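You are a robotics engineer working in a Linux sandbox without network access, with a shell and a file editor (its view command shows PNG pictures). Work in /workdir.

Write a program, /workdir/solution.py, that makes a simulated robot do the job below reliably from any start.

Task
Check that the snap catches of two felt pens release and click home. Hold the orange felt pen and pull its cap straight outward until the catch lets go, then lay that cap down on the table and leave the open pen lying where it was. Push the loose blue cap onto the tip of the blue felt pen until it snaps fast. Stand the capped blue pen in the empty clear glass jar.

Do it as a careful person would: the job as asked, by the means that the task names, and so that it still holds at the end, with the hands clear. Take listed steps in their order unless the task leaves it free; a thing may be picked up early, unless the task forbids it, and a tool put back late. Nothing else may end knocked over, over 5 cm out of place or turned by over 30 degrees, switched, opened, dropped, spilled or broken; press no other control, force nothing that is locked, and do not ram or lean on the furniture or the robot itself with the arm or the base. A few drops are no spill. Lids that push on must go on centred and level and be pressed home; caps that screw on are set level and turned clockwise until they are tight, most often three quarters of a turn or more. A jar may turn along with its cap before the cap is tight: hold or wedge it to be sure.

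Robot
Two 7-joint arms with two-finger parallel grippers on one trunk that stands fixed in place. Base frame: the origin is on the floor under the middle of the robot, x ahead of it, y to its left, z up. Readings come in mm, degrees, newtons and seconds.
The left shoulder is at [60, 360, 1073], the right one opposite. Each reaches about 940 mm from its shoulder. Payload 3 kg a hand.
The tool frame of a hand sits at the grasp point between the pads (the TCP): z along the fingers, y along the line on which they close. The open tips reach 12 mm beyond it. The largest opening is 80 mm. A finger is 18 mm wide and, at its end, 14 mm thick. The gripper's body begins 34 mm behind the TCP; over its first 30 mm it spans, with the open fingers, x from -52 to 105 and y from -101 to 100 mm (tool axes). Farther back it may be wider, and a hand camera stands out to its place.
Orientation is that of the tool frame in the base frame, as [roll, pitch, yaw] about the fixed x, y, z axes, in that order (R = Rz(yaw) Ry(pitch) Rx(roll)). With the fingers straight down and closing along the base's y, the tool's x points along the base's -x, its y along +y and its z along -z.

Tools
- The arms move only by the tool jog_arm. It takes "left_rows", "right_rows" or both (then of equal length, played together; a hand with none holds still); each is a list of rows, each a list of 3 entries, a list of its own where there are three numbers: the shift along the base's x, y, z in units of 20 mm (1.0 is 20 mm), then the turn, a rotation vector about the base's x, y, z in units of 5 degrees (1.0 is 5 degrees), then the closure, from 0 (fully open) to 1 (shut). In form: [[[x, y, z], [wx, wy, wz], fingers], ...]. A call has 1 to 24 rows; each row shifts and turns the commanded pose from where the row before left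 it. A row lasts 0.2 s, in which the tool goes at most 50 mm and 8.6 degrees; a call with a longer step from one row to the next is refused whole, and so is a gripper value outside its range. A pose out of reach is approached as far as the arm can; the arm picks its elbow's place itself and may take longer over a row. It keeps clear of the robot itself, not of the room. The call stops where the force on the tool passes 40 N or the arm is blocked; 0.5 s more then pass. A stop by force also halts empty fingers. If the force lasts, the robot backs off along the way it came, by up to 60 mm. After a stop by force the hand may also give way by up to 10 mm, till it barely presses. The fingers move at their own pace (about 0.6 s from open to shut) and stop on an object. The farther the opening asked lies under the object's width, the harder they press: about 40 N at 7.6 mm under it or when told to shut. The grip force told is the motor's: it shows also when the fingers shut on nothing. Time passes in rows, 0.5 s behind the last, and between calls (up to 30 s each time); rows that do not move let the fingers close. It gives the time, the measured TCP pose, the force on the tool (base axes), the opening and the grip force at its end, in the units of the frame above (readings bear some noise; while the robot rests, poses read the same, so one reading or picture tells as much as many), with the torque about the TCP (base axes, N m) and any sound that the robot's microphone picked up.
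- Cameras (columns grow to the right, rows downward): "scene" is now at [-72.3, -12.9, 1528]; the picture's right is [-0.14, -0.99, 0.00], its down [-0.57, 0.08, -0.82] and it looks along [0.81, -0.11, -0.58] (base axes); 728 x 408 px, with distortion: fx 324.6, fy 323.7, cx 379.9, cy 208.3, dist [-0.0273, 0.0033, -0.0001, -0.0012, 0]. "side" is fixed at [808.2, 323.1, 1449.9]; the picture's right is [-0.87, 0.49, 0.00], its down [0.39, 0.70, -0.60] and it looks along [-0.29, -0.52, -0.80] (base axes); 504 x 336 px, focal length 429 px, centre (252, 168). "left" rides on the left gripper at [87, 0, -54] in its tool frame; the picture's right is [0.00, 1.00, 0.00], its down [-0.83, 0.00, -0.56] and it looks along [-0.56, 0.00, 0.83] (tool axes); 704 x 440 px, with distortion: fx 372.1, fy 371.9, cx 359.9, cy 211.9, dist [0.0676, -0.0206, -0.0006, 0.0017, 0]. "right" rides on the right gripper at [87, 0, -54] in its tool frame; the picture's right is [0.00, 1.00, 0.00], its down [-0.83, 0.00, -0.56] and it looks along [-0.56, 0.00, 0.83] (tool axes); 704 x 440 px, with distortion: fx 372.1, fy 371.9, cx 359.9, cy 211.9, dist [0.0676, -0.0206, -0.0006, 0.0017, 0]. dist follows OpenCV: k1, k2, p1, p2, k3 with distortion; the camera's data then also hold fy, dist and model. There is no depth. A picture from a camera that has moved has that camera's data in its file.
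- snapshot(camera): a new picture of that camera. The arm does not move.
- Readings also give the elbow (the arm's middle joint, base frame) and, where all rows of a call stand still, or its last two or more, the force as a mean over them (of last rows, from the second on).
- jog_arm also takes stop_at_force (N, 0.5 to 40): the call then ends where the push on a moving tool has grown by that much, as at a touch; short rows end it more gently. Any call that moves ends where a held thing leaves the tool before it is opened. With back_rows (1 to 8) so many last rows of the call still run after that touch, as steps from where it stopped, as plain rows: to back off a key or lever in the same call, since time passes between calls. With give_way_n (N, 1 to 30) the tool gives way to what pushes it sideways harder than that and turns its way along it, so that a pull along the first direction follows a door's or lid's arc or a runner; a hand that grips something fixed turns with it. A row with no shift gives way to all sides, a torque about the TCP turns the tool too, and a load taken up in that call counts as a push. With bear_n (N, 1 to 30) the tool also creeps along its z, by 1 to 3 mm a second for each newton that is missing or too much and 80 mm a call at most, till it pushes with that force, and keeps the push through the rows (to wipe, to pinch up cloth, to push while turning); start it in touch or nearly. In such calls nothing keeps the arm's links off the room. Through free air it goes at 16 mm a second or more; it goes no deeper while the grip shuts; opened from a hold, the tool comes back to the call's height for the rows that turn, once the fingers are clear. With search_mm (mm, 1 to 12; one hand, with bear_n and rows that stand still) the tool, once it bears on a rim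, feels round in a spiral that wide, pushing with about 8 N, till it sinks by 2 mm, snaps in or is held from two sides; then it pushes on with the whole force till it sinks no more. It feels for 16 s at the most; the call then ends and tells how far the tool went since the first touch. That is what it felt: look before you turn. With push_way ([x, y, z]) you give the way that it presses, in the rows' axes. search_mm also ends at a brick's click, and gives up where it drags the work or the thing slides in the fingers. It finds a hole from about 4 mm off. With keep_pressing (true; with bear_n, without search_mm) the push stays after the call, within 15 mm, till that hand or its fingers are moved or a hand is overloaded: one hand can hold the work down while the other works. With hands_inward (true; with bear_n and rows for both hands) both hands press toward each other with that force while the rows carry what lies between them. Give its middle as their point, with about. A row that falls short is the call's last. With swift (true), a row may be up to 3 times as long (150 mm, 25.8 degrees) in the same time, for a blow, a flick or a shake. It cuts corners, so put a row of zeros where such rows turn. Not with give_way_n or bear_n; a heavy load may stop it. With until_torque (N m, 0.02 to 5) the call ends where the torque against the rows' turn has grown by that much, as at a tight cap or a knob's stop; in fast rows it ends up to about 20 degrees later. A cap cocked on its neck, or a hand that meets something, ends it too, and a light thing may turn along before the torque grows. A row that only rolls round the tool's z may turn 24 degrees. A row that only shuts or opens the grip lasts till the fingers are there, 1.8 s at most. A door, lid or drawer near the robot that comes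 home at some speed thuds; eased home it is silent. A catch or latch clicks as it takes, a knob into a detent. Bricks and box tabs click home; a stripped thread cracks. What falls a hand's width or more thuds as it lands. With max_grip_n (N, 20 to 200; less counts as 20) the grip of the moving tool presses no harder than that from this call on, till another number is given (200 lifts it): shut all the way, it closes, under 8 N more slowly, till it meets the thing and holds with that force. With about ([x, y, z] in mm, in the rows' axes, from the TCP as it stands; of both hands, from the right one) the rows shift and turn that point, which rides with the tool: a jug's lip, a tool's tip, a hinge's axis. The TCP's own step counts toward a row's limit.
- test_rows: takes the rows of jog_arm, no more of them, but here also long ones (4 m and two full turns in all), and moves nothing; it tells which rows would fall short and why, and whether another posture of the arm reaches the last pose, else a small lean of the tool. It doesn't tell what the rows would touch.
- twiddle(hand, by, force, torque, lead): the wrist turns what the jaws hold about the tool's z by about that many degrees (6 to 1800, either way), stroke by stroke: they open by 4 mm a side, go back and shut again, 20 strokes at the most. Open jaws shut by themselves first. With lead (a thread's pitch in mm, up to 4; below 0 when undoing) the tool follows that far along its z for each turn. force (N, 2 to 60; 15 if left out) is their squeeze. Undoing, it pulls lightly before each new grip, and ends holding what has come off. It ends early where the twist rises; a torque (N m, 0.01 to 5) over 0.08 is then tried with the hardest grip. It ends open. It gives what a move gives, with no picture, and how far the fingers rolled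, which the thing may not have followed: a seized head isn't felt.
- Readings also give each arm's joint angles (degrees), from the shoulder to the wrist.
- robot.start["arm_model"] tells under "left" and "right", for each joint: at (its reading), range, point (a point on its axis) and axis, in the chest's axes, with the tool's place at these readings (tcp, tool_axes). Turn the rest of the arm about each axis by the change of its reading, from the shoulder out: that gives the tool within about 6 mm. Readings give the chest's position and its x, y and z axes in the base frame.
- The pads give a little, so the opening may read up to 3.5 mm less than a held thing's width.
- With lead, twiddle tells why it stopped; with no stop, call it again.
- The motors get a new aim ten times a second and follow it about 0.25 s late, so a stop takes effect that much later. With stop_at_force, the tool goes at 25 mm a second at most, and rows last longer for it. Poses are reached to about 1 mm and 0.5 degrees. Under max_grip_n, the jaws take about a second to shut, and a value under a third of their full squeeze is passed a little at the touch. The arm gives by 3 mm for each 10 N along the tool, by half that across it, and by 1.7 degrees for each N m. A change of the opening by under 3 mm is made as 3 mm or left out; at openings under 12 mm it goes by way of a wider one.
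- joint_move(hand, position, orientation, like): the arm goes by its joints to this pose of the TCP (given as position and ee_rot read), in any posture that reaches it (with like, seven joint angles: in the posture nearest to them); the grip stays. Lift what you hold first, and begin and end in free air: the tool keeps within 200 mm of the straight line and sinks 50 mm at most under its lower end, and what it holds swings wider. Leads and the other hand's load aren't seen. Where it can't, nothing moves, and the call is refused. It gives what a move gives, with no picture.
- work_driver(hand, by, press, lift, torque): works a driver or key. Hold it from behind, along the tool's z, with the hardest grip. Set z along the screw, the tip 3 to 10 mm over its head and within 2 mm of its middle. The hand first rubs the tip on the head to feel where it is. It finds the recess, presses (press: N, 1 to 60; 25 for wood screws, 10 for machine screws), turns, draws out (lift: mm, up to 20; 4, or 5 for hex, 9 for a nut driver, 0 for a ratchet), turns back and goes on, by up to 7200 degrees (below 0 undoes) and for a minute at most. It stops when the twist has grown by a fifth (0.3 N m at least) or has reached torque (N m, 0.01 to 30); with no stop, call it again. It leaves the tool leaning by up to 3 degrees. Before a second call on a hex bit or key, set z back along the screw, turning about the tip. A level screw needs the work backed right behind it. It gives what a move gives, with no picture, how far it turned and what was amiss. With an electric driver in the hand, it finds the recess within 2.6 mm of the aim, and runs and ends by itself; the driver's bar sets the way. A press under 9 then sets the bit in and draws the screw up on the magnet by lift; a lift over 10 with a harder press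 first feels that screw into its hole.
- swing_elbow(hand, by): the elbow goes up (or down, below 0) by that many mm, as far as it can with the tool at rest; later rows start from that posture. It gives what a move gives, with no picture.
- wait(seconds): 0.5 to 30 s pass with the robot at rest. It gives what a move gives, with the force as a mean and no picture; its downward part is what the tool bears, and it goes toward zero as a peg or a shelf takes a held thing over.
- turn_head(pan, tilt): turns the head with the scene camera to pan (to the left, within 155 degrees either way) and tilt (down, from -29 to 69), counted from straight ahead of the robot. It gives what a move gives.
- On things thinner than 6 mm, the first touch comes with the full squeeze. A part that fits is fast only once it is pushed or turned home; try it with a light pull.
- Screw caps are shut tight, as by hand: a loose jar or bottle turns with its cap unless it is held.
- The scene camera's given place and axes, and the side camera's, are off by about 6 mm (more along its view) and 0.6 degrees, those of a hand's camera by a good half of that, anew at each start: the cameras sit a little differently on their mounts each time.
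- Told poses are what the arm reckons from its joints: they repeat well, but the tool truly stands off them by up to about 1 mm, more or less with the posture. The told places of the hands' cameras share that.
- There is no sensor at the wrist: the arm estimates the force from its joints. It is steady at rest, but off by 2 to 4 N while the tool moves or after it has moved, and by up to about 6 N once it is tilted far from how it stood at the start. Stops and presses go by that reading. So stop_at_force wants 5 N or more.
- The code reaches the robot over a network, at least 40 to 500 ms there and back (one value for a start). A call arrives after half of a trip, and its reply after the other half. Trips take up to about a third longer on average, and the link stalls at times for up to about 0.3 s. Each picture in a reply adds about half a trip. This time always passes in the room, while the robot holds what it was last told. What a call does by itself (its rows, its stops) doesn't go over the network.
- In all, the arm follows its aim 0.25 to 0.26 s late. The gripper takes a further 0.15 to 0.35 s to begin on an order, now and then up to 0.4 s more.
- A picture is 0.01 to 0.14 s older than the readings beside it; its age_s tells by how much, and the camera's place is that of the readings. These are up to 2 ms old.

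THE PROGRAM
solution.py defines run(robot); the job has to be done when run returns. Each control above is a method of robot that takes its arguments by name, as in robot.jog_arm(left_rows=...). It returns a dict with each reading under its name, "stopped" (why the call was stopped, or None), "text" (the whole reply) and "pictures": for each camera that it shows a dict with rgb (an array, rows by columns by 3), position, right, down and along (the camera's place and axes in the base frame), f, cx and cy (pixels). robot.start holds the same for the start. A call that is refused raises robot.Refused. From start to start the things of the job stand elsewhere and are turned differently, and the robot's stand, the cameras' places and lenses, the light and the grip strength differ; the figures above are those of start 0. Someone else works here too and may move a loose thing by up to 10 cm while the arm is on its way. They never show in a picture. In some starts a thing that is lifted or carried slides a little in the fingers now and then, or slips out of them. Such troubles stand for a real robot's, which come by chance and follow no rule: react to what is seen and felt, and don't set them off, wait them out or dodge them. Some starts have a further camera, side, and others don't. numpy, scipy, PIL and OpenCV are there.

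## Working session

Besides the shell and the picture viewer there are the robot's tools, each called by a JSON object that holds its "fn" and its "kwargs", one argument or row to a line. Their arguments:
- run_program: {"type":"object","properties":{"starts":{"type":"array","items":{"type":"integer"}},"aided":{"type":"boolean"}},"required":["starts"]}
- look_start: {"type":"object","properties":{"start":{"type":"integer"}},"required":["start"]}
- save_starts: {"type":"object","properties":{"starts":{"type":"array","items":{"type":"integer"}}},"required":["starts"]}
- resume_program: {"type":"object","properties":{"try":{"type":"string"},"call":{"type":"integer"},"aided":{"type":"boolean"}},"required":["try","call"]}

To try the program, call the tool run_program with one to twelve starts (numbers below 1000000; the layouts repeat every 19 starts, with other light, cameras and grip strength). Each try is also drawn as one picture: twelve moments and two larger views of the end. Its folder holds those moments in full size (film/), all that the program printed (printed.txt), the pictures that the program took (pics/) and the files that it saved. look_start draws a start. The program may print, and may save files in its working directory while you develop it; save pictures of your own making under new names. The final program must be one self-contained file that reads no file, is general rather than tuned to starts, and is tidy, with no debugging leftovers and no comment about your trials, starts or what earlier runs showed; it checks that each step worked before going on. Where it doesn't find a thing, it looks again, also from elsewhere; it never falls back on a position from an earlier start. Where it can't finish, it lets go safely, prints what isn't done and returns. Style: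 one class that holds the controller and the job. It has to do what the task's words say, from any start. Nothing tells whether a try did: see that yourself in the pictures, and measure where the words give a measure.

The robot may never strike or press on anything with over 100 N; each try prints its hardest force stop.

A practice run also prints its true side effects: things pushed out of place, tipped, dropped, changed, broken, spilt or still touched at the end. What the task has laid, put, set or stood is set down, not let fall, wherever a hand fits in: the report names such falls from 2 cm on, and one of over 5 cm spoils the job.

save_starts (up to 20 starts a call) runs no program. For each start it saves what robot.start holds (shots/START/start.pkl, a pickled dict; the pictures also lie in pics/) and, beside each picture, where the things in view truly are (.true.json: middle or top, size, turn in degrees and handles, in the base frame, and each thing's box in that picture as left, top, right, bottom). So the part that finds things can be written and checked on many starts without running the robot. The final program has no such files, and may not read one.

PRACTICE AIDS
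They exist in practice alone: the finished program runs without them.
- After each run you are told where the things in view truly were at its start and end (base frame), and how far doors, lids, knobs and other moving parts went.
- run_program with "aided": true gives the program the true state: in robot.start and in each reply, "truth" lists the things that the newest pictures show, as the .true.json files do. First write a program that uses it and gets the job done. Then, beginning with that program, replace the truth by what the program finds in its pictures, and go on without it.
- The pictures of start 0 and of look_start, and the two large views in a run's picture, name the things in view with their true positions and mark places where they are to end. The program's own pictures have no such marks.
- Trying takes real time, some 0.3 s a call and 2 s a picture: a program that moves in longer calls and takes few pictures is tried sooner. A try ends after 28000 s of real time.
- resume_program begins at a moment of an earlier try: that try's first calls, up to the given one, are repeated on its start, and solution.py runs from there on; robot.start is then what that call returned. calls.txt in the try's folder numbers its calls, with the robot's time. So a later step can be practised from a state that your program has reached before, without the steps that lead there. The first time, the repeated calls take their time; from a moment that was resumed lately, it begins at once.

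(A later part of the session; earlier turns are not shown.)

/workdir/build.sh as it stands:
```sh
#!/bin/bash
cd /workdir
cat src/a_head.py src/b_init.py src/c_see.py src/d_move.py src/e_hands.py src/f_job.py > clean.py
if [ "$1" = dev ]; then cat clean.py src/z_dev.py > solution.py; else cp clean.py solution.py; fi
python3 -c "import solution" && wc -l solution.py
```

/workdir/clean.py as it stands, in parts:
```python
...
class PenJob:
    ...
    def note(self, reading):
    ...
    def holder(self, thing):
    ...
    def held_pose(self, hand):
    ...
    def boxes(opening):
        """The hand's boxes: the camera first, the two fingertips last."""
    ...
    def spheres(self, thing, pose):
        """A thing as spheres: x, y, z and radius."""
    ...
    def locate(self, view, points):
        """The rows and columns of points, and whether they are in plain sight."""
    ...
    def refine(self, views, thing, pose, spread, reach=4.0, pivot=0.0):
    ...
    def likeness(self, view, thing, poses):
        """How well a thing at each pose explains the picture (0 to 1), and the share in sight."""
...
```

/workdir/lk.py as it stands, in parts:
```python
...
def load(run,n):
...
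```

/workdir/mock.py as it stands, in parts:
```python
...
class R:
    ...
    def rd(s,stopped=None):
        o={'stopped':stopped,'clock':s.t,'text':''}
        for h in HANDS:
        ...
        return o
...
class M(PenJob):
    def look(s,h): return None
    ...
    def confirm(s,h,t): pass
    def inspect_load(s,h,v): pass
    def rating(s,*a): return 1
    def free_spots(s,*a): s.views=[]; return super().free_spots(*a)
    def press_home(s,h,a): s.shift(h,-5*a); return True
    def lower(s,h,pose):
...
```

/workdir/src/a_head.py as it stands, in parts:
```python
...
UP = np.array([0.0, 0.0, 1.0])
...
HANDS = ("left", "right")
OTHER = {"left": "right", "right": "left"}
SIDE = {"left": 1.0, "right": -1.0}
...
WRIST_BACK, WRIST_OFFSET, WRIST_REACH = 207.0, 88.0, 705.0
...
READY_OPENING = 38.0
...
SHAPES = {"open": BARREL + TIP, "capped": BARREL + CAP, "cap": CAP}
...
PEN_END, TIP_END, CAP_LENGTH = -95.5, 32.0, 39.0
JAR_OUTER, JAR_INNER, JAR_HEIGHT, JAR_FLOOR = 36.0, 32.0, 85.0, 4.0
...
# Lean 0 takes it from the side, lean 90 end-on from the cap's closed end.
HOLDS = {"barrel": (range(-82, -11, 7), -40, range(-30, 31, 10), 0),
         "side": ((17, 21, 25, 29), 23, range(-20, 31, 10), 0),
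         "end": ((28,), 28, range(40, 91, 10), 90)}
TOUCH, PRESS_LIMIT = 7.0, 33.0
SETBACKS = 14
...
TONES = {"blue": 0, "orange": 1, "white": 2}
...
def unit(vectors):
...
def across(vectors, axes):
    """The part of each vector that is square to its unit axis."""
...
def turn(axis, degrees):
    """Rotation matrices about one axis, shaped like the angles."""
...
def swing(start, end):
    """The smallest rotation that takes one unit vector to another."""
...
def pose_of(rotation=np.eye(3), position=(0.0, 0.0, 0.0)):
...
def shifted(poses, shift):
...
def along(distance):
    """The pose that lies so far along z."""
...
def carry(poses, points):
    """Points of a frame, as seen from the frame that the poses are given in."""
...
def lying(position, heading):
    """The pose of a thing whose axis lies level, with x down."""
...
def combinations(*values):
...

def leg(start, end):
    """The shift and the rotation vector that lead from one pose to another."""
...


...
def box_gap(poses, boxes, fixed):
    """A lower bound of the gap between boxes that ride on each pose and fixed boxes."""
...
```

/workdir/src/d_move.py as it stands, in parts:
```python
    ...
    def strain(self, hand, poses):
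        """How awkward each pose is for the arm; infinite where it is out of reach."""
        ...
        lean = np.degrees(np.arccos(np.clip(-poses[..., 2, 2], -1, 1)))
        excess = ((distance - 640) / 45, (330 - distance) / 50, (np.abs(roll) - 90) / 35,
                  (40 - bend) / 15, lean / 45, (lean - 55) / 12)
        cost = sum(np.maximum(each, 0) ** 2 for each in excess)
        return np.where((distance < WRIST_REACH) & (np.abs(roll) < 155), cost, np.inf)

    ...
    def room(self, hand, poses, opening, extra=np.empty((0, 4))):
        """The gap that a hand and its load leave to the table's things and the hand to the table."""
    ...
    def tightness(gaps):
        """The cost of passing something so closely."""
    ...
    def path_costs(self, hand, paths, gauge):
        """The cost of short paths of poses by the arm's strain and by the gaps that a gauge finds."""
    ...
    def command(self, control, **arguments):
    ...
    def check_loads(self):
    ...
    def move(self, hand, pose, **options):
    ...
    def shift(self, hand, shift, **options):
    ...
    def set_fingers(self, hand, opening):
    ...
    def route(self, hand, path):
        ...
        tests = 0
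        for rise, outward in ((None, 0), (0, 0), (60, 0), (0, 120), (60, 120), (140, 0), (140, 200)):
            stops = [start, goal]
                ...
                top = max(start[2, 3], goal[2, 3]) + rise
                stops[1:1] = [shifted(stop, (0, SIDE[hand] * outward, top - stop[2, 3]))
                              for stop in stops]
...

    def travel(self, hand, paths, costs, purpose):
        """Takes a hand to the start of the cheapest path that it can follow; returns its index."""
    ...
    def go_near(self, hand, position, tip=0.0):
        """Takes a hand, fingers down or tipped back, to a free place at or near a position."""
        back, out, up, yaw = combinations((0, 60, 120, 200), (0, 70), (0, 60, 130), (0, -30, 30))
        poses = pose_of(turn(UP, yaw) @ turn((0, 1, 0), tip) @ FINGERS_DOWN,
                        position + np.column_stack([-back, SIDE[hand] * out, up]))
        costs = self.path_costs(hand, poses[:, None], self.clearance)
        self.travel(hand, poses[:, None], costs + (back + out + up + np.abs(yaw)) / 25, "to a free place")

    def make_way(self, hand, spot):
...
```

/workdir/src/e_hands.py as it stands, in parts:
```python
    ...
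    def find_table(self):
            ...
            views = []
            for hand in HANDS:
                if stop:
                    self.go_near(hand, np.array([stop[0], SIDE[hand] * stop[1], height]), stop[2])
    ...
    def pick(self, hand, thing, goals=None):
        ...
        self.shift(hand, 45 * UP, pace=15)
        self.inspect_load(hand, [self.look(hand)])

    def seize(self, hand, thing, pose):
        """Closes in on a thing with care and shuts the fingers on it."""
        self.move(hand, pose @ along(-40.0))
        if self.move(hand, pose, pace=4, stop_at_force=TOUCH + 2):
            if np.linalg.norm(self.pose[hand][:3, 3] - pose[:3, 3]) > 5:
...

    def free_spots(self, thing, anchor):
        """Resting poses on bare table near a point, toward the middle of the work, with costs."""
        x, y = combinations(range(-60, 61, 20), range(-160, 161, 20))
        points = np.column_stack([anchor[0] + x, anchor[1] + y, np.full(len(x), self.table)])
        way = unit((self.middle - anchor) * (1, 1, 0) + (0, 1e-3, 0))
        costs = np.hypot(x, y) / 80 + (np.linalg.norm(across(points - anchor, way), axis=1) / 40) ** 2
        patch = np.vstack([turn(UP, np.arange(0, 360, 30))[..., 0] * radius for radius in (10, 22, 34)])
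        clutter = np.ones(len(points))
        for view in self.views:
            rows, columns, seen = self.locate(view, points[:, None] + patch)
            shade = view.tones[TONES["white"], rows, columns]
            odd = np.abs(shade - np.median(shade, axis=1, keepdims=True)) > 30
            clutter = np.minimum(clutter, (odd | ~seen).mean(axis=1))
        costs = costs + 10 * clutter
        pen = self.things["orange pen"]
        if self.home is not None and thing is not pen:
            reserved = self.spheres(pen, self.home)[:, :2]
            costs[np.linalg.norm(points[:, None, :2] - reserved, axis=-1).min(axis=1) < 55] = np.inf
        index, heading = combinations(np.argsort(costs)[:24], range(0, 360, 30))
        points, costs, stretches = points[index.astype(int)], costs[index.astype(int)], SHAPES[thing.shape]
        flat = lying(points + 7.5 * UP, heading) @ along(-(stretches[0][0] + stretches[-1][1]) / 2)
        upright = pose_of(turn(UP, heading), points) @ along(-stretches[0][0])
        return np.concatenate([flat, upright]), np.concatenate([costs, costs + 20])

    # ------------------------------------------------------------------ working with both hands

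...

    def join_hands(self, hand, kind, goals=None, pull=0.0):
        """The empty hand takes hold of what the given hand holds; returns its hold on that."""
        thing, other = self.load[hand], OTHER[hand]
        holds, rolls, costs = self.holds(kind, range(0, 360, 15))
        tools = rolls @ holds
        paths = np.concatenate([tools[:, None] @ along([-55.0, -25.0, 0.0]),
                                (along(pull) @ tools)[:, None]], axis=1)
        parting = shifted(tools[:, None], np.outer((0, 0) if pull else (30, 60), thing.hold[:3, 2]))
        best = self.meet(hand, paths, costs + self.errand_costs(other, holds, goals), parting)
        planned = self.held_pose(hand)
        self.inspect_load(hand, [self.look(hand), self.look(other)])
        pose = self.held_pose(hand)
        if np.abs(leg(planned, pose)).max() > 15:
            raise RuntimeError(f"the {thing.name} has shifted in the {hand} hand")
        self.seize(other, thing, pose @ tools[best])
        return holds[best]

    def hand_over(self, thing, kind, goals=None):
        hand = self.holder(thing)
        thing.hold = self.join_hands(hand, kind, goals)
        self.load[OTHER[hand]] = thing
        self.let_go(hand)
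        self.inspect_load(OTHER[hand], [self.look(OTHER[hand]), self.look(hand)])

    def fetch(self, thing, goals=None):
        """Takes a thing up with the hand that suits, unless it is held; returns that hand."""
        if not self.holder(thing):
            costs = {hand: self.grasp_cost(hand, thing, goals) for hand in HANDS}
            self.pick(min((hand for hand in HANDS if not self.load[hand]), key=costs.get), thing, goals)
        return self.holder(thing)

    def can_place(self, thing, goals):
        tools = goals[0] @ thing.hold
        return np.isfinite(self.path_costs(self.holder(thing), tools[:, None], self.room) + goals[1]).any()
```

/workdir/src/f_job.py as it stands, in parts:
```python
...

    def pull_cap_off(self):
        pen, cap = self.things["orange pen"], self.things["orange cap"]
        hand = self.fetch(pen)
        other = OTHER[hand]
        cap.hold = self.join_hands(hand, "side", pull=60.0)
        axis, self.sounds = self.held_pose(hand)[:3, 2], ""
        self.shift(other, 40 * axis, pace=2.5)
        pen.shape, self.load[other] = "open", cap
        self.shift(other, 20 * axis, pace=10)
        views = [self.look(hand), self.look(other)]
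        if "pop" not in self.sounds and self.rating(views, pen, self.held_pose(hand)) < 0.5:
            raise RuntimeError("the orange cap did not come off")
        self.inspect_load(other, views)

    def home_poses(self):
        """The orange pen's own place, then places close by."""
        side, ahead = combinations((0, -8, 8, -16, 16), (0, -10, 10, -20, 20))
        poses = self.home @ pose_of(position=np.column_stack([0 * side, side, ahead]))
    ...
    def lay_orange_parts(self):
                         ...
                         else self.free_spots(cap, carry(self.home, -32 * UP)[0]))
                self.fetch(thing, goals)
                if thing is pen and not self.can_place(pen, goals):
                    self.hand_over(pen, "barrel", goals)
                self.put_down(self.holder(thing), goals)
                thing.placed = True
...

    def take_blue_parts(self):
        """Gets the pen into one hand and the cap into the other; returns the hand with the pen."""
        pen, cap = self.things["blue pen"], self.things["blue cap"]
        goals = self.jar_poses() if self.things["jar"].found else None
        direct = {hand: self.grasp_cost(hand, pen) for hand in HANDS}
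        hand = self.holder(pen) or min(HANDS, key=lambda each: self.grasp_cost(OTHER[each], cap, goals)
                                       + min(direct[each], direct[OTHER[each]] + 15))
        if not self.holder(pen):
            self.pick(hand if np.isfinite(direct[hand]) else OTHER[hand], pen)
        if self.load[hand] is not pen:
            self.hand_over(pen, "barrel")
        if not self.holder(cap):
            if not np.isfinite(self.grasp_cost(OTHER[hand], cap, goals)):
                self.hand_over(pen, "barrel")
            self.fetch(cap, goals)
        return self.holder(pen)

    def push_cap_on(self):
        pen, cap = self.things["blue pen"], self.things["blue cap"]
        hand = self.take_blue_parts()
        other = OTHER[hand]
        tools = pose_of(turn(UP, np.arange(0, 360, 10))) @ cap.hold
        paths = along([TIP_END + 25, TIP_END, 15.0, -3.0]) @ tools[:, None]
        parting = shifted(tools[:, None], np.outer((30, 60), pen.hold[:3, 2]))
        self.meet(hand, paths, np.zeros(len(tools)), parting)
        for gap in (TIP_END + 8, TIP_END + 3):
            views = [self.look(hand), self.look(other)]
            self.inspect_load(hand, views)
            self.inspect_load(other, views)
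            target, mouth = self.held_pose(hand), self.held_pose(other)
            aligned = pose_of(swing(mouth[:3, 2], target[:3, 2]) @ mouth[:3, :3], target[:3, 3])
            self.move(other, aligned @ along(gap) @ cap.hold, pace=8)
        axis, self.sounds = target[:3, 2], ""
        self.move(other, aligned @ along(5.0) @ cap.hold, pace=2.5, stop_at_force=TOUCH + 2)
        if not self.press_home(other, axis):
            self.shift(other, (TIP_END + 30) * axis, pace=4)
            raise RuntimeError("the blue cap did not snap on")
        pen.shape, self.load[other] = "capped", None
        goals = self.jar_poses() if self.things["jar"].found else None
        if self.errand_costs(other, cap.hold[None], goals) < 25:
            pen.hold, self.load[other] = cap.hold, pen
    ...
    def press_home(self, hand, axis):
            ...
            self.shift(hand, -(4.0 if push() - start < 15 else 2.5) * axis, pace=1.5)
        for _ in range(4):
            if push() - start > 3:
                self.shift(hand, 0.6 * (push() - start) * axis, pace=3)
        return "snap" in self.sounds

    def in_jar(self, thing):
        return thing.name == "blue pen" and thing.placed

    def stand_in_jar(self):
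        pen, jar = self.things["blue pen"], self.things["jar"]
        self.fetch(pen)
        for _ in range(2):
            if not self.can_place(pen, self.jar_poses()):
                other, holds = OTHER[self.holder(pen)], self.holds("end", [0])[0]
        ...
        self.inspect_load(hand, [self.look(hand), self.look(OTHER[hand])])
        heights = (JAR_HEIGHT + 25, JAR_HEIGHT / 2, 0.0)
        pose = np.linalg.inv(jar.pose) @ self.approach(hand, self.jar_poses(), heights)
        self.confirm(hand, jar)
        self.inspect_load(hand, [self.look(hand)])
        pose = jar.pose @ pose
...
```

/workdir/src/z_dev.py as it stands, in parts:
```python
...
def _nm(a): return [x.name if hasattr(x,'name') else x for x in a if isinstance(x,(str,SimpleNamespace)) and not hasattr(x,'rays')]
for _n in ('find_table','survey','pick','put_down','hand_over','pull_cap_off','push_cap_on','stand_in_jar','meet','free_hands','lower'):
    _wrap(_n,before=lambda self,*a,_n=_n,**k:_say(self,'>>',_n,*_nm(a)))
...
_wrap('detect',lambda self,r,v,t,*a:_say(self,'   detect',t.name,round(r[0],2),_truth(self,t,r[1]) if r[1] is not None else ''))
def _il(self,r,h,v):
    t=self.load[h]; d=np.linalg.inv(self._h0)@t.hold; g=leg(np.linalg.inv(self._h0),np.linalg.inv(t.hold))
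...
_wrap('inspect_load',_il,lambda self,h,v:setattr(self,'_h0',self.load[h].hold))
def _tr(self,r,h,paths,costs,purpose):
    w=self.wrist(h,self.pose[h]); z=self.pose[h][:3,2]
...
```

View /workdir/m.png

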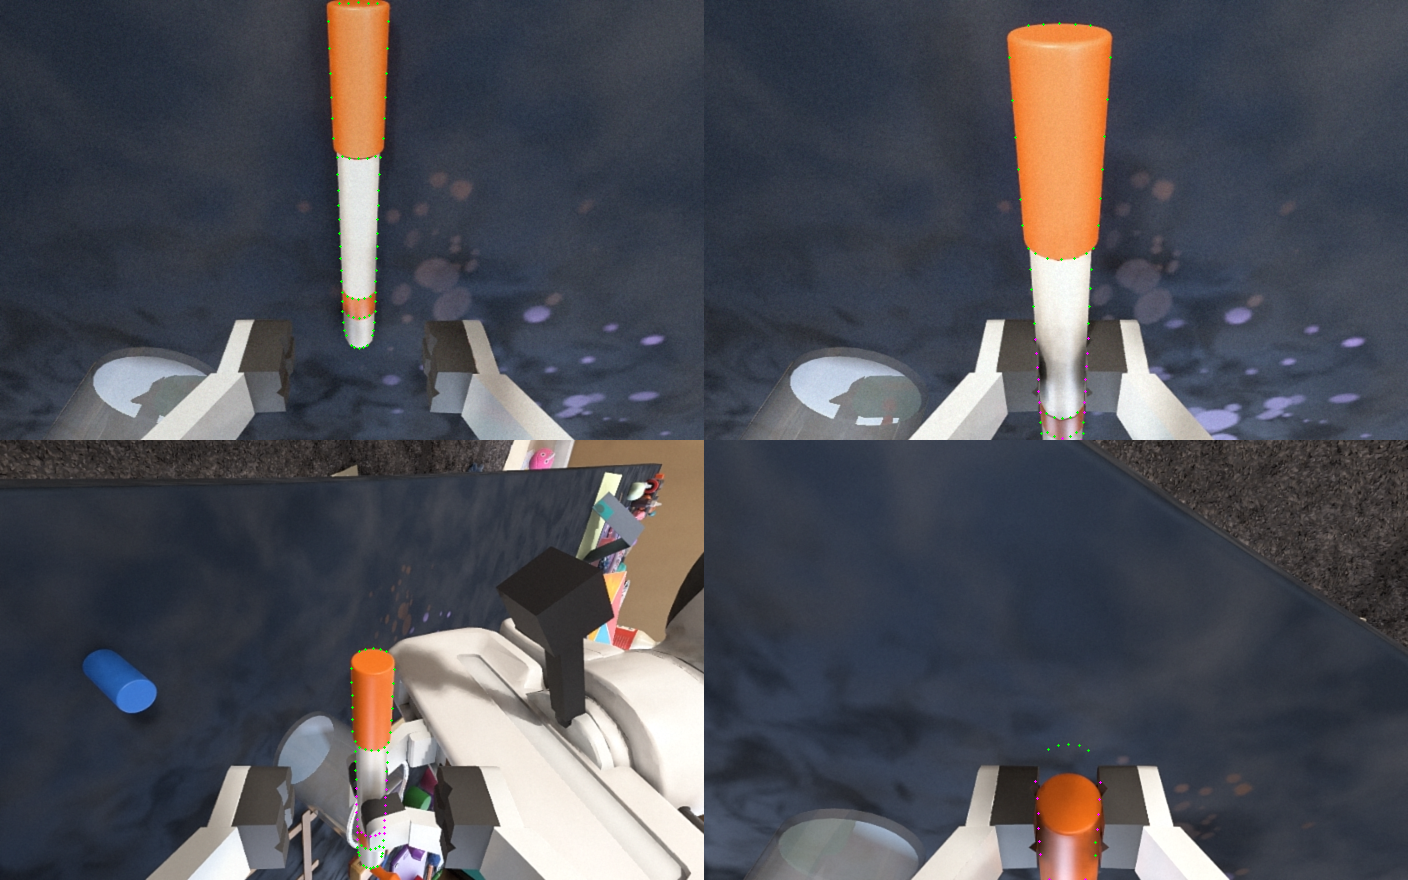

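```bash
cd /workdir; python3 - <<'E'
s=open('src/a_head.py').read()
a=s.index('HOLDS = {'); b=s.index('TOUCH, PRESS')
s=s[:a]+'''HOLDS = {"barrel": (range(-82, -11, 7), -42, range(-30, 31, 10), 0),
         "rear": (range(-82, -39, 7), -45, range(-30, 31, 10), 0),
         "side": ((15, 19, 23, 27), 21, range(-20, 31, 10), 0),
         "end": ((28,), 28, range(40, 91, 10), 90)}
HOPELESS = 25.0
'''+s[b:]
open('src/a_head.py','w').write(s)

s=open('src/d_move.py').read()
s=s.replace('''        excess = ((distance - 640) / 45, (330 - distance) / 50, (np.abs(roll) - 90) / 35,
                  (40 - bend) / 15, lean / 45, (lean - 55) / 12)
''','''        crossing = -SIDE[hand] * (poses[..., 1, 3] - WRIST_BACK * poses[..., 1, 2])
        excess = ((distance - 640) / 45, (330 - distance) / 50, (np.abs(roll) - 90) / 35,
                  (40 - bend) / 15, lean / 45, (lean - 55) / 12, (crossing + 40) / 100)
''')
s=s.replace('''        back, out, up, yaw = combinations((0, 60, 120, 200), (0, 70), (0, 60, 130), (0, -30, 30))''',
'''        back, out, up, yaw = combinations((0, 60, 120, 200, -60, -120), (0, 70), (0, 60, 130), (0, -30, 30))''')
s=s.replace('''        self.travel(hand, poses[:, None], costs + (back + out + up + np.abs(yaw)) / 25, "to a free place")
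''','''        costs += (np.abs(back) + out + up + np.abs(yaw)) / 25
        self.travel(hand, poses[:, None], costs, "to a free place")
        self.raise_elbow(hand)

    def raise_elbow(self, hand):
        """Brings an elbow that has wandered sideways back up."""
        arm = unit(carry(self.pose[hand], -WRIST_BACK * UP)[0] - self.shoulder[hand])
        elbow = across(self.reading[f"{hand}_elbow"] - self.shoulder[hand], arm)
        if unit(elbow) @ unit(across(UP, arm)) < 0.8:
            self.note(self.command(self.robot.swing_elbow, hand=hand, by=250))
            self.check_loads()
''')
open('src/d_move.py','w').write(s)

s=open('src/e_hands.py').read()
s=s.replace('''            for hand in HANDS:
                offset =''','''            for hand in sorted(HANDS, key=lambda each: SIDE[each] * (self.pose[each][1, 3] - self.middle[1])):
                offset =''')
a=s.index('    def inspect_load('); b=s.index('    def seize(')
s=s[:a]+'''    def track(self, view, thing, poses, penalties, spread, pivot):
        """The best fit that starts from the first of some poses or from the likeliest others."""
        scores = np.prod(self.likeness(view, thing, poses), axis=0)
        likeliest = np.argsort(penalties - scores / max(scores.max(), 1e-6))[:4]
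        best = poses[0], 0.3
        for pose in poses[[0, *likeliest]]:
            pose, _ = self.refine([view], thing, pose, spread, pivot=pivot)
            pose, support = self.refine([view], thing, pose, np.divide(spread, 2), 1.0, pivot)
            if support > best[1] + 0.04:
                best = pose, support
        return best

    def inspect_load(self, hand, view=None):
        """Measures how a thing sits in the fingers, where it may have slid or swung."""
        thing = self.load[hand]
        x, z, swung = combinations(outward(18, 3), outward(9, 3), outward(30, 6))
        slips = pose_of(turn((0, 1, 0), swung), np.column_stack([x, 0 * x, z]))
        view = view or self.look(hand)
        pose, support = self.track(view, thing, self.pose[hand] @ slips @ np.linalg.inv(thing.hold),
                                   (np.hypot(x, z) + np.abs(swung) / 2) / 150, (3, 0.6, 4, 0.6, 5),
                                   thing.hold[2, 3])
        thing.hold = np.linalg.inv(pose) @ self.pose[hand]
        return support

    def sight(self, hand, view):
        """Where this hand's camera sees the other hand's load; the arms' own reckonings differ."""
        thing = self.load[OTHER[hand]]
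        shifts = combinations(*[outward(12, 3)] * 3).T
        pose, support = self.track(view, thing, shifted(self.held_pose(OTHER[hand]), shifts),
                                   np.linalg.norm(shifts, axis=1) / 100, (4, 4, 4, 1, 1), 0.0)
        if support < 0.4:
            raise RuntimeError(f"the {hand} hand's camera can't make out the {thing.name}")
        return pose

    # ------------------------------------------------------------------ taking and leaving things

    @staticmethod
    def holds(*kinds):
        """Tool poses in a thing's frame, closing along its y, and their costs; later kinds cost more."""
        holds, costs = [], []
        for rank, kind in enumerate(kinds):
            places, best_place, leans, best_lean = HOLDS[kind]
            place, lean, flip = combinations(places, leans, (180, 0))
            sine, cosine = np.abs(np.sin(np.radians(lean))), np.cos(np.radians(lean))
            depth, ease = (2 + 0 * lean, 45) if kind == "end" else (12 - (5.2 - 8.5 * sine) / cosine, 14)
            holds.append(along(place) @ pose_of(turn((0, 1, 0), lean + 90) @ turn(UP, flip))
                         @ along(-depth))
            costs.append(((place - best_place) / 20) ** 2 + ((lean - best_lean) / ease) ** 2
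                         + (flip == 0) * (place < 0) + 8 * rank)
        return np.concatenate(holds), np.concatenate(costs)

    def errand_costs(self, hand, holds, goals):
        """What it costs to bring a thing, held in each way, to the best of some poses."""
        if goals is None:
            return np.zeros(len(holds))
        tools = goals[0] @ holds[:, None]
        costs = self.strain(hand, tools) + goals[1]
        chosen = np.arange(len(holds))[:, None], np.argsort(costs, axis=1)[:, :30]
        costs = costs[chosen] + self.tightness(self.room(hand, tools[chosen], READY_OPENING))
        return np.minimum(costs.min(axis=1), HOPELESS)

    def choices(self, hand, kinds, rolls, goals):
        """Holds of some kinds at each roll about the thing's axis: holds, tool poses and costs."""
        holds, costs = self.holds(*kinds)
        costs += self.errand_costs(hand, holds, goals)
        tools = pose_of(turn(UP, rolls))[:, None] @ holds
        return np.tile(holds, (len(rolls), 1, 1)), tools.reshape(-1, 4, 4), np.tile(costs, len(rolls))

    def grasps(self, hand, thing, goals=None):
        """The choices for taking a thing off the table."""
        if not thing.found:
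            raise RuntimeError(f"the {thing.name} was not found")
        kinds, rolls = {"cap": ["side"], "capped": ["barrel", "side"], "open": ["barrel"]}[thing.shape], [0]
        if abs(thing.pose[2, 2]) > 0.5:
            kinds, rolls = ["end"], np.arange(0, 360, 15)
        elif thing.name == "blue pen" and thing.shape == "open":
            kinds = ["rear", "barrel"]
        holds, tools, costs = self.choices(hand, kinds, rolls, goals)
        paths = (thing.pose @ tools)[:, None] @ along([-100.0, -45.0, -20.0, 0.0])
        return holds, tools, costs + self.path_costs(hand, paths, self.room)

    def grasp_cost(self, hand, thing, goals=None):
        if self.holder(thing):
            return 0.0 if self.load[hand] is thing else np.inf
        return np.inf if self.load[hand] else self.grasps(hand, thing, goals)[2].min()

    def pick(self, hand, thing, goals=None):
        self.make_way(OTHER[hand], thing.pose[:3, 3])
        self.set_fingers(hand, READY_OPENING)
        for heights in ([-100.0, -45.0, 0.0], [-45.0, 0.0]):
            holds, tools, costs = self.grasps(hand, thing, goals)
            paths = (thing.pose @ tools)[:, None] @ along(heights)
            detour = np.abs(paths[:, 0, :3, :3] - self.pose[hand][:3, :3]).max(axis=(1, 2))
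            best = self.travel(hand, paths, costs + 0.5 * detour, f"to the {thing.name}")
            self.confirm(hand, thing)
        self.seize(hand, thing, thing.pose @ tools[best])
        if thing.name == "orange pen" and self.home is None:
            self.home = thing.pose
        thing.hold, thing.placed, self.load[hand] = holds[best], False, thing
        self.shift(hand, 45 * UP, pace=15)
        self.inspect_load(hand)

'''+s[b:]
s=s.replace("        self.inspect_load(hand, [self.look(hand)])\n        self.move(hand, shifted(pose @ thing.hold, 30 * UP))","        self.inspect_load(hand)\n        self.move(hand, shifted(pose @ thing.hold, 30 * UP))")
s=s.replace('''        index, heading = combinations(np.argsort(costs)[:24], range(0, 360, 30))
''','''        index, heading = combinations(np.argsort(costs)[:70], range(0, 360, 30))
''')
a=s.index('    def join_hands(')
s=s[:a]+'''    def join_hands(self, hand, kind, goals=None, pull=0.0):
        """The empty hand takes hold of what the given hand holds; returns its hold on that."""
        thing, other = self.load[hand], OTHER[hand]
        holds, tools, costs = self.choices(other, [kind], np.arange(0, 360, 15), goals)
        paths = np.concatenate([tools[:, None] @ along([-55.0, -25.0, 0.0]),
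                                (along(pull) @ tools)[:, None]], axis=1)
        parting = shifted(tools[:, None], np.outer((0,) if pull else (30, 60), thing.hold[:3, 2]))
        best = self.meet(hand, paths, costs, parting)
        planned = self.held_pose(hand)
        self.inspect_load(hand)
        if np.abs(leg(planned, self.held_pose(hand))).max() > 15:
            raise RuntimeError(f"the {thing.name} has shifted in the {hand} hand")
        self.move(other, self.sight(other, self.look(other)) @ tools[best] @ along(-35.0), pace=10)
        self.seize(other, thing, self.sight(other, self.look(other)) @ tools[best])
        return holds[best]

    def hand_over(self, thing, kind, goals=None):
        hand = self.holder(thing)
        thing.hold = self.join_hands(hand, kind, goals)
        self.load[OTHER[hand]] = thing
        self.let_go(hand)

    def pass_on(self, pen, goals=None):
        """Lays a pen where the other hand can take it, and takes it with that one."""
        hand = self.holder(pen)
        poses, costs = self.free_spots(pen, self.middle)
        holds, hold_costs = self.holds("rear")
        tools = poses @ holds[np.argmin(hold_costs)]
        self.put_down(hand, (poses, costs + self.path_costs(OTHER[hand], tools[:, None], self.room)))
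        self.pick(OTHER[hand], pen, goals)

    def fetch(self, thing, goals=None):
        """Takes a thing up with the hand that suits, unless it is held; returns that hand."""
        if not self.holder(thing):
            costs = {hand: self.grasp_cost(hand, thing, goals) for hand in HANDS if not self.load[hand]}
            self.pick(min(costs, key=costs.get), thing, goals)
        return self.holder(thing)

    def can_place(self, hand, holds, goals):
        return self.errand_costs(hand, np.reshape(holds, (-1, 4, 4)), goals).min() < HOPELESS

'''
s=s.replace("        self.move(hand, pose @ along(-40.0))\n        if self.move(hand, pose, pace=4","        self.move(hand, pose @ along(-33.0))\n        if self.move(hand, pose, pace=4")
open('src/e_hands.py','w').write(s)

s=open('src/a_head.py').read()
s=s.replace('''def leg(start''','''def outward(limit, step):
    """Evenly spaced values around zero, the smallest first."""
    return sorted(range(-limit, limit + 1, step), key=abs)


def leg(start''')
open('src/a_head.py','w').write(s)
s=open('src/d_move.py').read()
s=s.replace("for rise, outward in","for rise, out in").replace("SIDE[hand] * outward,","SIDE[hand] * out,")
open('src/d_move.py','w').write(s)

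s=open('src/f_job.py').read()
a=s.index('    def pull_cap_off('); b=s.index('    def home_poses(')
s=s[:a]+'''    def pull_cap_off(self):
        pen, cap = self.things["orange pen"], self.things["orange cap"]
        hand = self.fetch(pen)
        other, by_cap = OTHER[hand], pen.hold[2, 3] > 0
        way = -1.0 if by_cap else 1.0
        hold = self.join_hands(hand, "barrel" if by_cap else "side",
                               self.home_poses() if by_cap else None, 60 * way)
        axis, self.sounds = way * self.held_pose(hand)[:3, 2], ""
        self.shift(other, 40 * axis, pace=2.5)
        self.shift(other, 20 * axis, pace=10)
        if "pop" not in self.sounds:
            raise RuntimeError("the orange cap did not come off")
        pen.shape, cap.hold, pen.hold = ("open", pen.hold, hold) if by_cap else ("open", hold, pen.hold)
        self.load[hand], self.load[other] = (cap, pen) if by_cap else (pen, cap)
        self.check_loads()

'''+s[b:]
s=s.replace('''                self.fetch(thing, goals)
                if thing is pen and not self.can_place(pen, goals):
                    self.hand_over(pen, "barrel", goals)
''','''                hand = self.fetch(thing, goals)
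                if thing is pen and not self.can_place(hand, pen.hold, goals):
                    self.pass_on(pen, goals)
''')
s=s.replace("combinations((0, -8, 8, -16, 16), (0, -10, 10, -20, 20))","combinations(outward(16, 8), outward(24, 8))")
a=s.index('    def take_blue_parts('); b=s.index('    def in_jar(')
s=s[:a]+'''    def take_blue_parts(self):
        """Gets the pen into one hand and the cap into the other; returns the hand with the pen."""
        pen, cap = self.things["blue pen"], self.things["blue cap"]
        goals = self.jar_poses() if self.things["jar"].found else None
        if not self.holder(pen):
            direct = {hand: self.grasp_cost(hand, pen) for hand in HANDS}
            hand = min(HANDS, key=lambda each: self.grasp_cost(OTHER[each], cap, goals)
                       + min(direct[each], direct[OTHER[each]] + 15))
            if self.fetch(pen) != hand if np.isinf(direct[hand]) else self.pick(hand, pen):
                self.pass_on(pen)
        if not self.holder(cap) and (pen.hold[2, 3] > -32
                                     or np.isinf(self.grasp_cost(OTHER[self.holder(pen)], cap))):
            self.pass_on(pen)
        self.fetch(cap, goals)
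        return self.holder(pen)

    def push_cap_on(self):
        pen, cap = self.things["blue pen"], self.things["blue cap"]
        hand = self.take_blue_parts()
        other = OTHER[hand]
        tools = pose_of(turn(UP, np.arange(0, 360, 10))) @ cap.hold
        paths = along([TIP_END + 30, TIP_END, 15.0, -3.0]) @ tools[:, None]
        parting = shifted(tools[:, None], np.outer((30, 60), pen.hold[:3, 2]))
        self.meet(hand, paths, np.zeros(len(tools)), parting)
        self.inspect_load(hand)
        for gap in (TIP_END + 10, TIP_END + 2):
            view = self.look(other)
            self.inspect_load(other, view)
            target, mouth = self.sight(other, view), self.held_pose(other)
            aligned = pose_of(swing(mouth[:3, 2], target[:3, 2]) @ mouth[:3, :3], target[:3, 3])
            self.move(other, aligned @ along(gap) @ cap.hold, pace=8)
        if not self.press_home(other, aligned):
            self.shift(other, (TIP_END + 30) * aligned[:3, 2], pace=4)
            raise RuntimeError("the blue cap did not snap on")
        pen.shape, self.load[other] = "capped", None
        if self.things["jar"].found and self.can_place(other, cap.hold, self.jar_poses()):
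            pen.hold, self.load[other] = cap.hold, pen
            self.let_go(hand)
        else:
            self.let_go(other)

    def press_home(self, hand, seat):
        """Pushes the cap to its seat and on in short steps till it snaps, then eases off again."""
        def push():
            return np.subtract(self.reading[f"{hand}_contact_force"],
                               self.reading[f"{OTHER[hand]}_contact_force"]) @ axis / 2

        def gap():
            return (self.held_pose(hand) - seat)[:3, 3] @ axis

        axis, self.sounds = seat[:3, 2], ""
        start = push()
        self.move(hand, seat @ along(5.0) @ self.load[hand].hold, pace=2.5, stop_at_force=TOUCH + 2)
        while "snap" not in self.sounds and -20 < gap() < 12 and push() - start < PRESS_LIMIT:
            self.shift(hand, -(4.0 if push() - start < 15 else 2.5) * axis, pace=1.5)
        for _ in range(4):
            if push() - start > 3:
                self.shift(hand, 0.6 * (push() - start) * axis, pace=3)
        return "snap" in self.sounds

'''+s[b:]
a=s.index("        self.fetch(pen)\n        for _ in range(2):"); b=s.index("        heights = (JAR_HEIGHT + 25")
s=s[:a]+'''        for _ in range(4):
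            hand = self.fetch(pen)
            if self.can_place(hand, pen.hold, self.jar_poses()):
                break
            if pen.hold[2, 3] > 0:
                self.hand_over(pen, "rear")
            elif self.can_place(OTHER[hand], self.holds("end")[0], self.jar_poses()):
                self.hand_over(pen, "end", self.jar_poses())
            else:
                self.pass_on(pen)
        hand = self.holder(pen)
        self.inspect_load(hand)
'''+s[b:]
s=s.replace('''        self.confirm(hand, jar)
        self.inspect_load(hand, [self.look(hand)])''','''        self.confirm(hand, jar)
        self.inspect_load(hand)''')
open('src/f_job.py','w').write(s)

s=open('src/z_dev.py').read()
a=s.index('def _il('); b=s.index('def _tr(')
s=s[:a]+'''def _il(self,r,h,v=None):
    t=self.load[h]; g=leg(np.linalg.inv(self._h0),np.linalg.inv(t.hold))
    _say(self,'   inspect',h,t.name,f'sup {r:.2f} change',g.round(1),_truth(self,t,self.held_pose(h)))
_wrap('inspect_load',_il,lambda self,h,v=None:setattr(self,'_h0',self.load[h].hold))
_wrap('sight',lambda self,r,h,v:_say(self,'   sight',h,leg(self.held_pose(OTHER[h]),r).round(1),_truth(self,self.load[OTHER[h]],r)))
'''+s[b:]
s=s.replace("'hand_over',","'hand_over','pass_on',")
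open('src/z_dev.py','w').write(s)
s=open('mock.py').read()
s=s.replace("    def inspect_load(s,h,v): pass","    def inspect_load(s,h,v=None): return 1\n    def sight(s,h,v): return s.held_pose(OTHER[h])\n    def raise_elbow(s,h): pass\n    def pass_on(s,*a): s.log.append('PASS'); return super().pass_on(*a)")
s=s.replace("def press_home(s,h,a): s.shift(h,-5*a); return True","def press_home(s,h,seat): s.move(h,seat@s.load[h].hold); return True")
s=s.replace("o={'stopped':stopped,","o={'stopped':stopped,'heard':'pop',")
open('mock.py','w').write(s)
E
./build.sh dev;  python3 mock.py $(seq 0 18) | uniq | grep -v 'is done'
```

```text
1283 solution.py
0 l:2 l:2 l:4 r:3 r:12 l:1 r:13 r:13 PASS r:14 l:3 l:3 r:2 r:2 l:3 r:2 r:0 sim 131s calls 75 cpu 2s
1 l:8 l:8 l:10 r:6 r:13 l:2 r:2 r:2 l:3 l:3 r:3 l:1 l:0 sim 123s calls 62 cpu 2s
Setback: the left hand found no way to a free place.
2 l:3 l:2 l:4 r:2 r:13 l:2 r:3 r:2 l:3 l:3 r:2 l:1 l:0 sim 134s calls 64 cpu 3s
3 l:2 l:2 l:4 r:2 r:13 l:1 r:2 r:2 PASS r:14 l:3 l:3 r:3 r:2 l:1 r:1 r:0 sim 132s calls 75 cpu 2s
4 l:2 l:2 l:4 r:2 r:13 l:1 r:2 r:2 l:12 l:11 r:3 l:1 l:8 sim 106s calls 61 cpu 2s
5 l:2 l:2 l:4 r:3 r:13 l:1 r:2 r:2 l:4 l:3 r:3 l:1 l:1 sim 104s calls 61 cpu 2s
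6 l:2 l:2 l:4 r:2 r:13 l:1 r:2 r:2 l:4 l:4 r:3 l:1 l:1 sim 104s calls 61 cpu 2s
7 l:2 l:2 l:4 r:2 r:13 l:1 r:14 r:14 PASS r:17 l:2 l:2 r:3 r:2 l:3 r:1 r:0 sim 143s calls 76 cpu 2s
8 l:4 l:4 l:11 r:5 r:14 l:2 r:2 r:2 l:4 l:4 r:3 l:1 l:0 sim 106s calls 61 cpu 2s
9 l:2 l:2 l:4 r:2 r:13 l:1 r:2 r:2 l:3 l:3 r:3 l:1 l:0 sim 109s calls 61 cpu 2s
10 l:10 l:10 l:28 r:21 l:12 r:9 r:3 r:2 l:2 l:2 r:3 l:1 l:0 sim 133s calls 65 cpu 3s
11 l:3 l:3 l:4 r:3 r:19 l:2 r:2 r:2 l:6 l:5 r:3 l:1 l:0 sim 110s calls 61 cpu 2s
12 l:2 l:2 l:4 r:2 r:12 l:1 r:2 r:2 l:5 l:5 r:3 l:1 l:1 sim 113s calls 62 cpu 2s
13 l:5 l:5 l:11 r:6 r:16 l:2 r:2 r:2 l:3 l:3 r:3 l:1 l:0 sim 114s calls 61 cpu 2s
14 l:2 l:2 l:4 r:2 r:13 l:1 r:2 r:2 l:9 l:8 r:3 l:2 l:3 sim 113s calls 62 cpu 2s
Setback: the right hand found no way to set the blue pen down.
Not done: snapping the blue cap on; standing the blue pen in the jar.
15 l:2 l:2 l:4 r:2 r:15 l:3 r:2 r:2 PASS PASS PASS PASS PASS PASS PASS PASS PASS PASS PASS PASS PASS PASS sim 147s calls 90 cpu 6s
16 l:2 l:2 l:4 r:2 r:17 l:1 r:2 r:2 l:10 l:9 r:3 l:1 l:0 sim 118s calls 62 cpu 2s
17 l:2 l:2 l:4 r:2 r:13 l:1 r:2 r:2 l:6 l:6 r:3 l:1 l:3 sim 108s calls 61 cpu 2s
18 l:2 l:2 l:4 r:3 r:13 l:2 r:2 r:2 l:2 l:2 r:3 l:1 l:0 sim 104s calls 61 cpu 2s
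```

```bash
cd /workdir; python3 - <<'E'
s=open('src/a_head.py').read()
s=s.replace('''         "rear": (range(-82, -39, 7), -45, range(-30, 31, 10), 0),
''','').replace('range(-82, -11, 7), -42,','range(-82, -11, 7), -44,')
open('src/a_head.py','w').write(s)
s=open('src/e_hands.py').read()
a=s.index('    def choices('); b=s.index('    def grasp_cost(')
s=s[:a]+'''    def capping_costs(self, holds):
        """How tight it is for the other hand to push a cap on a pen that is held in each way."""
        ends, costs = self.holds("end")
        tools = pose_of(turn(UP, np.arange(0, 360, 30))) @ ends[np.argmin(costs)]
        gaps = box_gap(np.linalg.inv(holds)[..., None, :, :] @ tools, self.boxes(16), self.boxes(16))
        return np.minimum(self.tightness(gaps.max(axis=-1) - 5), HOPELESS)

    def choices(self, hand, thing, kinds, rolls, goals):
        """Holds of some kinds at each roll about the thing's axis: holds, tool poses and costs."""
        holds, costs = self.holds(*kinds)
        costs += self.errand_costs(hand, holds, goals)
        if thing.name == "blue pen" and kinds[0] == "barrel":
            costs += self.capping_costs(holds)
        tools = pose_of(turn(UP, rolls))[:, None] @ holds
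        return np.tile(holds, (len(rolls), 1, 1)), tools.reshape(-1, 4, 4), np.tile(costs, len(rolls))

    def grasps(self, hand, thing, goals=None):
        """The choices for taking a thing off the table."""
        if not thing.found:
            raise RuntimeError(f"the {thing.name} was not found")
        kinds, rolls = {"cap": ["side"], "capped": ["barrel", "side"], "open": ["barrel"]}[thing.shape], [0]
        if abs(thing.pose[2, 2]) > 0.5:
            kinds, rolls = ["end"], np.arange(0, 360, 15)
        holds, tools, costs = self.choices(hand, thing, kinds, rolls, goals)
        paths = (thing.pose @ tools)[:, None] @ along([-100.0, -45.0, -20.0, 0.0])
        return holds, tools, costs + self.path_costs(hand, paths, self.room)

'''+s[b:]
s=s.replace("self.choices(other, [kind],","self.choices(other, thing, [kind],")
a=s.index('    def free_spots('); b=s.index('    # ------------------------------------------------------------------ working with both')
s=s[:a]+'''    def free_spots(self, thing, anchor):
        """Poses in which a thing would rest on bare table near a point, with their costs."""
        x, y, heading = combinations(outward(60, 20), outward(160, 20), range(0, 360, 30))
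        points = np.column_stack([anchor[0] + x, anchor[1] + y, np.full(len(x), self.table)])
        first, last = SHAPES[thing.shape][0][0], SHAPES[thing.shape][-1][1]
        flat = lying(points + 7.5 * UP, heading) @ along(-(first + last) / 2)
        patches = carry(flat, combinations([7.5], (-20, 0, 20), np.linspace(first - 20, last + 20, 7)).T)
        clutter = np.ones(len(flat))
        for view in self.views:
            rows, columns, seen = self.locate(view, patches)
            shade = view.tones[TONES["white"], rows, columns]
            hue = view.tones[TONES["orange"], rows, columns] / view.level[rows, columns]
            odd = ((np.abs(shade - np.median(shade, axis=1, keepdims=True)) > 30)
                   | (np.abs(hue - np.median(hue)) > 0.11))
            clutter = np.minimum(clutter, (odd | ~seen).mean(axis=1))
        costs = np.hypot(x / 40, y / 80) + 20 * clutter
        pen = self.things["orange pen"]
        if self.home is not None and thing is not pen:
            reserved = self.spheres(pen, self.home)[::2, :2]
            costs[np.linalg.norm(patches[..., None, :2] - reserved, axis=-1).min(axis=(1, 2)) < 22] = np.inf
        upright = pose_of(turn(UP, heading), points) @ along(-first)
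        return np.concatenate([flat, upright]), np.concatenate([costs, costs + 15])

'''+s[b:]
a=s.index('    def pass_on('); b=s.index('    def fetch(')
s=s[:a]+'''    def pass_on(self, pen, goals=None):
        """Gets a pen into the other hand, by way of the table if there is room on it."""
        hand = self.holder(pen)
        poses, costs = self.free_spots(pen, self.middle)
        holds, hold_costs = self.holds("barrel")
        tools = poses[:, None] @ holds[np.argsort(hold_costs + 2 * (holds[:, 0, 2] < 0.99))[:8]]
        costs += self.path_costs(OTHER[hand], tools[:, :, None], self.room).min(axis=1)
        if self.can_place(hand, pen.hold, (poses, costs)):
            self.put_down(hand, (poses, costs))
            self.pick(OTHER[hand], pen, goals)
        else:
            self.hand_over(pen, "barrel", goals)

'''+s[b:]
s=s.replace('''        chosen = np.arange(len(holds))[:, None], np.argsort(costs, axis=1)[:, :30]''','''        chosen = np.arange(len(holds))[:, None], np.argsort(costs, axis=1)[:, :3000 // len(holds)]''')
open('src/e_hands.py','w').write(s)
s=open('src/f_job.py').read()
s=s.replace('''            if self.fetch(pen) != hand if np.isinf(direct[hand]) else self.pick(hand, pen):
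                self.pass_on(pen)
        if not self.holder(cap) and (pen.hold[2, 3] > -32
''','''            self.pick(hand if np.isfinite(direct[hand]) else OTHER[hand], pen)
            if self.holder(pen) != hand:
                self.pass_on(pen)
        if not self.holder(cap) and (self.capping_costs(pen.hold) >= HOPELESS
''').replace('self.hand_over(pen, "rear")','self.hand_over(pen, "barrel")')
open('src/f_job.py','w').write(s)
s=open('mock.py').read()
s=s.replace("def free_spots(s,*a): s.views=[]; return super().free_spots(*a)","def free_spots(s,*a): s.views=[]; p,c=super().free_spots(*a); return p,c-20")
open('mock.py','w').write(s)
E
./build.sh dev;  python3 mock.py $(seq 0 18) | uniq | grep -v 'is done'; python3 mock.py 2 v
```

```text
1293 solution.py
0 l:2 l:2 l:4 r:2 r:2 l:1 r:6 r:6 l:5 l:5 r:4 l:2 l:1 sim 105s calls 61 cpu 2s
1 l:8 l:8 l:10 r:6 r:3 l:2 r:2 r:2 l:3 l:3 r:3 l:1 l:0 sim 123s calls 62 cpu 2s
Setback: the left hand found no way to a free place.
2 l:3 l:2 l:4 r:2 r:3 l:2 r:3 r:2 l:3 l:3 r:2 l:1 l:0 sim 134s calls 64 cpu 4s
3 l:2 l:2 l:4 r:2 r:2 l:1 r:2 r:2 PASS r:4 l:3 l:3 r:3 r:2 l:1 r:1 r:0 sim 132s calls 75 cpu 4s
4 l:2 l:2 l:4 r:2 r:2 l:1 r:2 r:2 l:12 l:11 r:3 l:1 l:8 sim 106s calls 61 cpu 2s
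5 l:2 l:2 l:4 r:2 r:3 l:1 r:2 r:2 l:4 l:3 r:3 l:1 l:1 sim 110s calls 61 cpu 2s
6 l:2 l:2 l:4 r:2 r:3 l:1 r:2 r:2 l:4 l:4 r:3 l:1 l:1 sim 106s calls 61 cpu 2s
7 l:2 l:2 l:4 r:2 r:3 l:1 r:9 r:8 l:5 l:4 r:3 l:2 l:1 sim 121s calls 63 cpu 2s
8 l:5 l:5 l:11 r:5 r:3 l:1 r:2 r:2 l:4 l:4 r:3 l:1 l:0 sim 106s calls 61 cpu 2s
9 l:2 l:2 l:4 r:2 r:3 l:1 r:2 r:2 l:3 l:3 r:3 l:1 l:0 sim 112s calls 61 cpu 2s
10 l:10 l:10 l:28 r:21 l:2 r:9 r:3 r:2 l:2 l:2 r:3 l:1 l:0 sim 129s calls 64 cpu 3s
11 l:2 l:2 l:4 r:3 r:6 l:2 r:2 r:2 l:6 l:5 r:3 l:1 l:0 sim 113s calls 61 cpu 2s
12 l:2 l:2 l:4 r:2 r:2 l:1 r:2 r:2 l:5 l:5 r:3 l:1 l:1 sim 106s calls 61 cpu 2s
13 l:6 l:5 l:11 r:6 r:4 l:2 r:2 r:2 l:3 l:3 r:3 l:1 l:0 sim 116s calls 61 cpu 2s
14 l:2 l:2 l:4 r:2 r:3 l:1 r:2 r:2 l:9 l:8 r:3 l:1 l:3 sim 118s calls 62 cpu 2s
15 l:2 l:2 l:4 r:2 r:5 l:3 r:2 r:2 PASS r:6 l:3 l:3 r:3 r:3 l:1 r:1 r:0 sim 142s calls 76 cpu 3s
16 l:2 l:2 l:4 r:2 r:6 l:1 r:2 r:2 l:10 l:9 r:3 l:1 l:0 sim 123s calls 62 cpu 2s
17 l:2 l:2 l:4 r:2 r:3 l:1 r:2 r:2 l:6 l:6 r:3 l:2 l:3 sim 111s calls 61 cpu 2s
18 l:2 l:2 l:4 r:3 r:3 l:2 r:2 r:2 l:2 l:2 r:3 l:1 l:0 sim 104s calls 61 cpu 2s
   left to the orange pen cost 2.5 (min 2.5) [350. 146. 834.] z [-0.17 -0.   -0.98] x [-0.98 -0.    0.17] d 304 bend 80 q7 32
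   left to the orange pen cost 2.4 (min 2.4) [341. 146. 779.] z [-0.17  0.   -0.98] x [-0.98  0.    0.17] d 305 bend 71 q7 32
   left to meet the other cost 4.3 (min 4.3) [267. -84. 864.] z [ 0.71 -0.32 -0.63] x [ 0.34  0.94 -0.09] d 321 bend 42 q7 9
   right to the orange pen cost 2.4 (min 2.4) [350. -46. 882.] z [-0.76  0.27 -0.59] x [-0.46 -0.87  0.2 ] d 444 bend 111 q7 -29
Setback: the left hand found no way to a free place.
   right to set the orange cap down cost 2.9 (min 2.9) [316.  25. 779.] z [ 0.  0. -1.] x [-0. -1. -0.] d 385 bend 64 q7 -34
   left to set the orange pen down cost 1.5 (min 1.5) [333. 146. 780.] z [-0.17  0.   -0.98] x [-0.98  0.    0.17] d 298 bend 71 q7 32
   right to the blue pen cost 2.6 (min 2.6) [ 350. -150.  834.] z [-0.17 -0.   -0.98] x [-0.98 -0.    0.17] d 302 bend 80 q7 31
   right to the blue pen cost 2.5 (min 2.5) [ 341. -150.  779.] z [-0.17 -0.   -0.98] x [-0.98 -0.    0.17] d 303 bend 71 q7 31
   left to the blue cap cost 3.2 (min 3.2) [300. -45. 844.] z [-0.   -0.34 -0.94] x [ 0.    0.94 -0.34] d 332 bend 51 q7 -42
   left to the blue cap cost 2.7 (min 2.7) [300. -64. 792.] z [ 0.   -0.34 -0.94] x [-0.    0.94 -0.34] d 360 bend 44 q7 -42
   right to meet the other cost 2.5 (min 2.5) [271.  34. 834.] z [ 0.61  0.08 -0.79] x [ 0.79 -0.07  0.6 ] d 314 bend 53 q7 -80
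   left to the blue pen cost 1.2 (min 1.2) [400.  28. 892.] z [-0.72 -0.14 -0.68] x [-0.63  0.55  0.54] d 500 bend 112 q7 1
   left to set the blue pen down cost 0.2 (min 0.2) [469.  64. 959.] z [-0.32 -0.12 -0.94] x [ 0.88  0.32 -0.34] d 472 bend 101 q7 -130
The job is done.
2 l:3 l:2 l:4 r:2 r:3 l:2 r:3 r:2 l:3 l:3 r:2 l:1 l:0 sim 134s calls 64 cpu 4s
```

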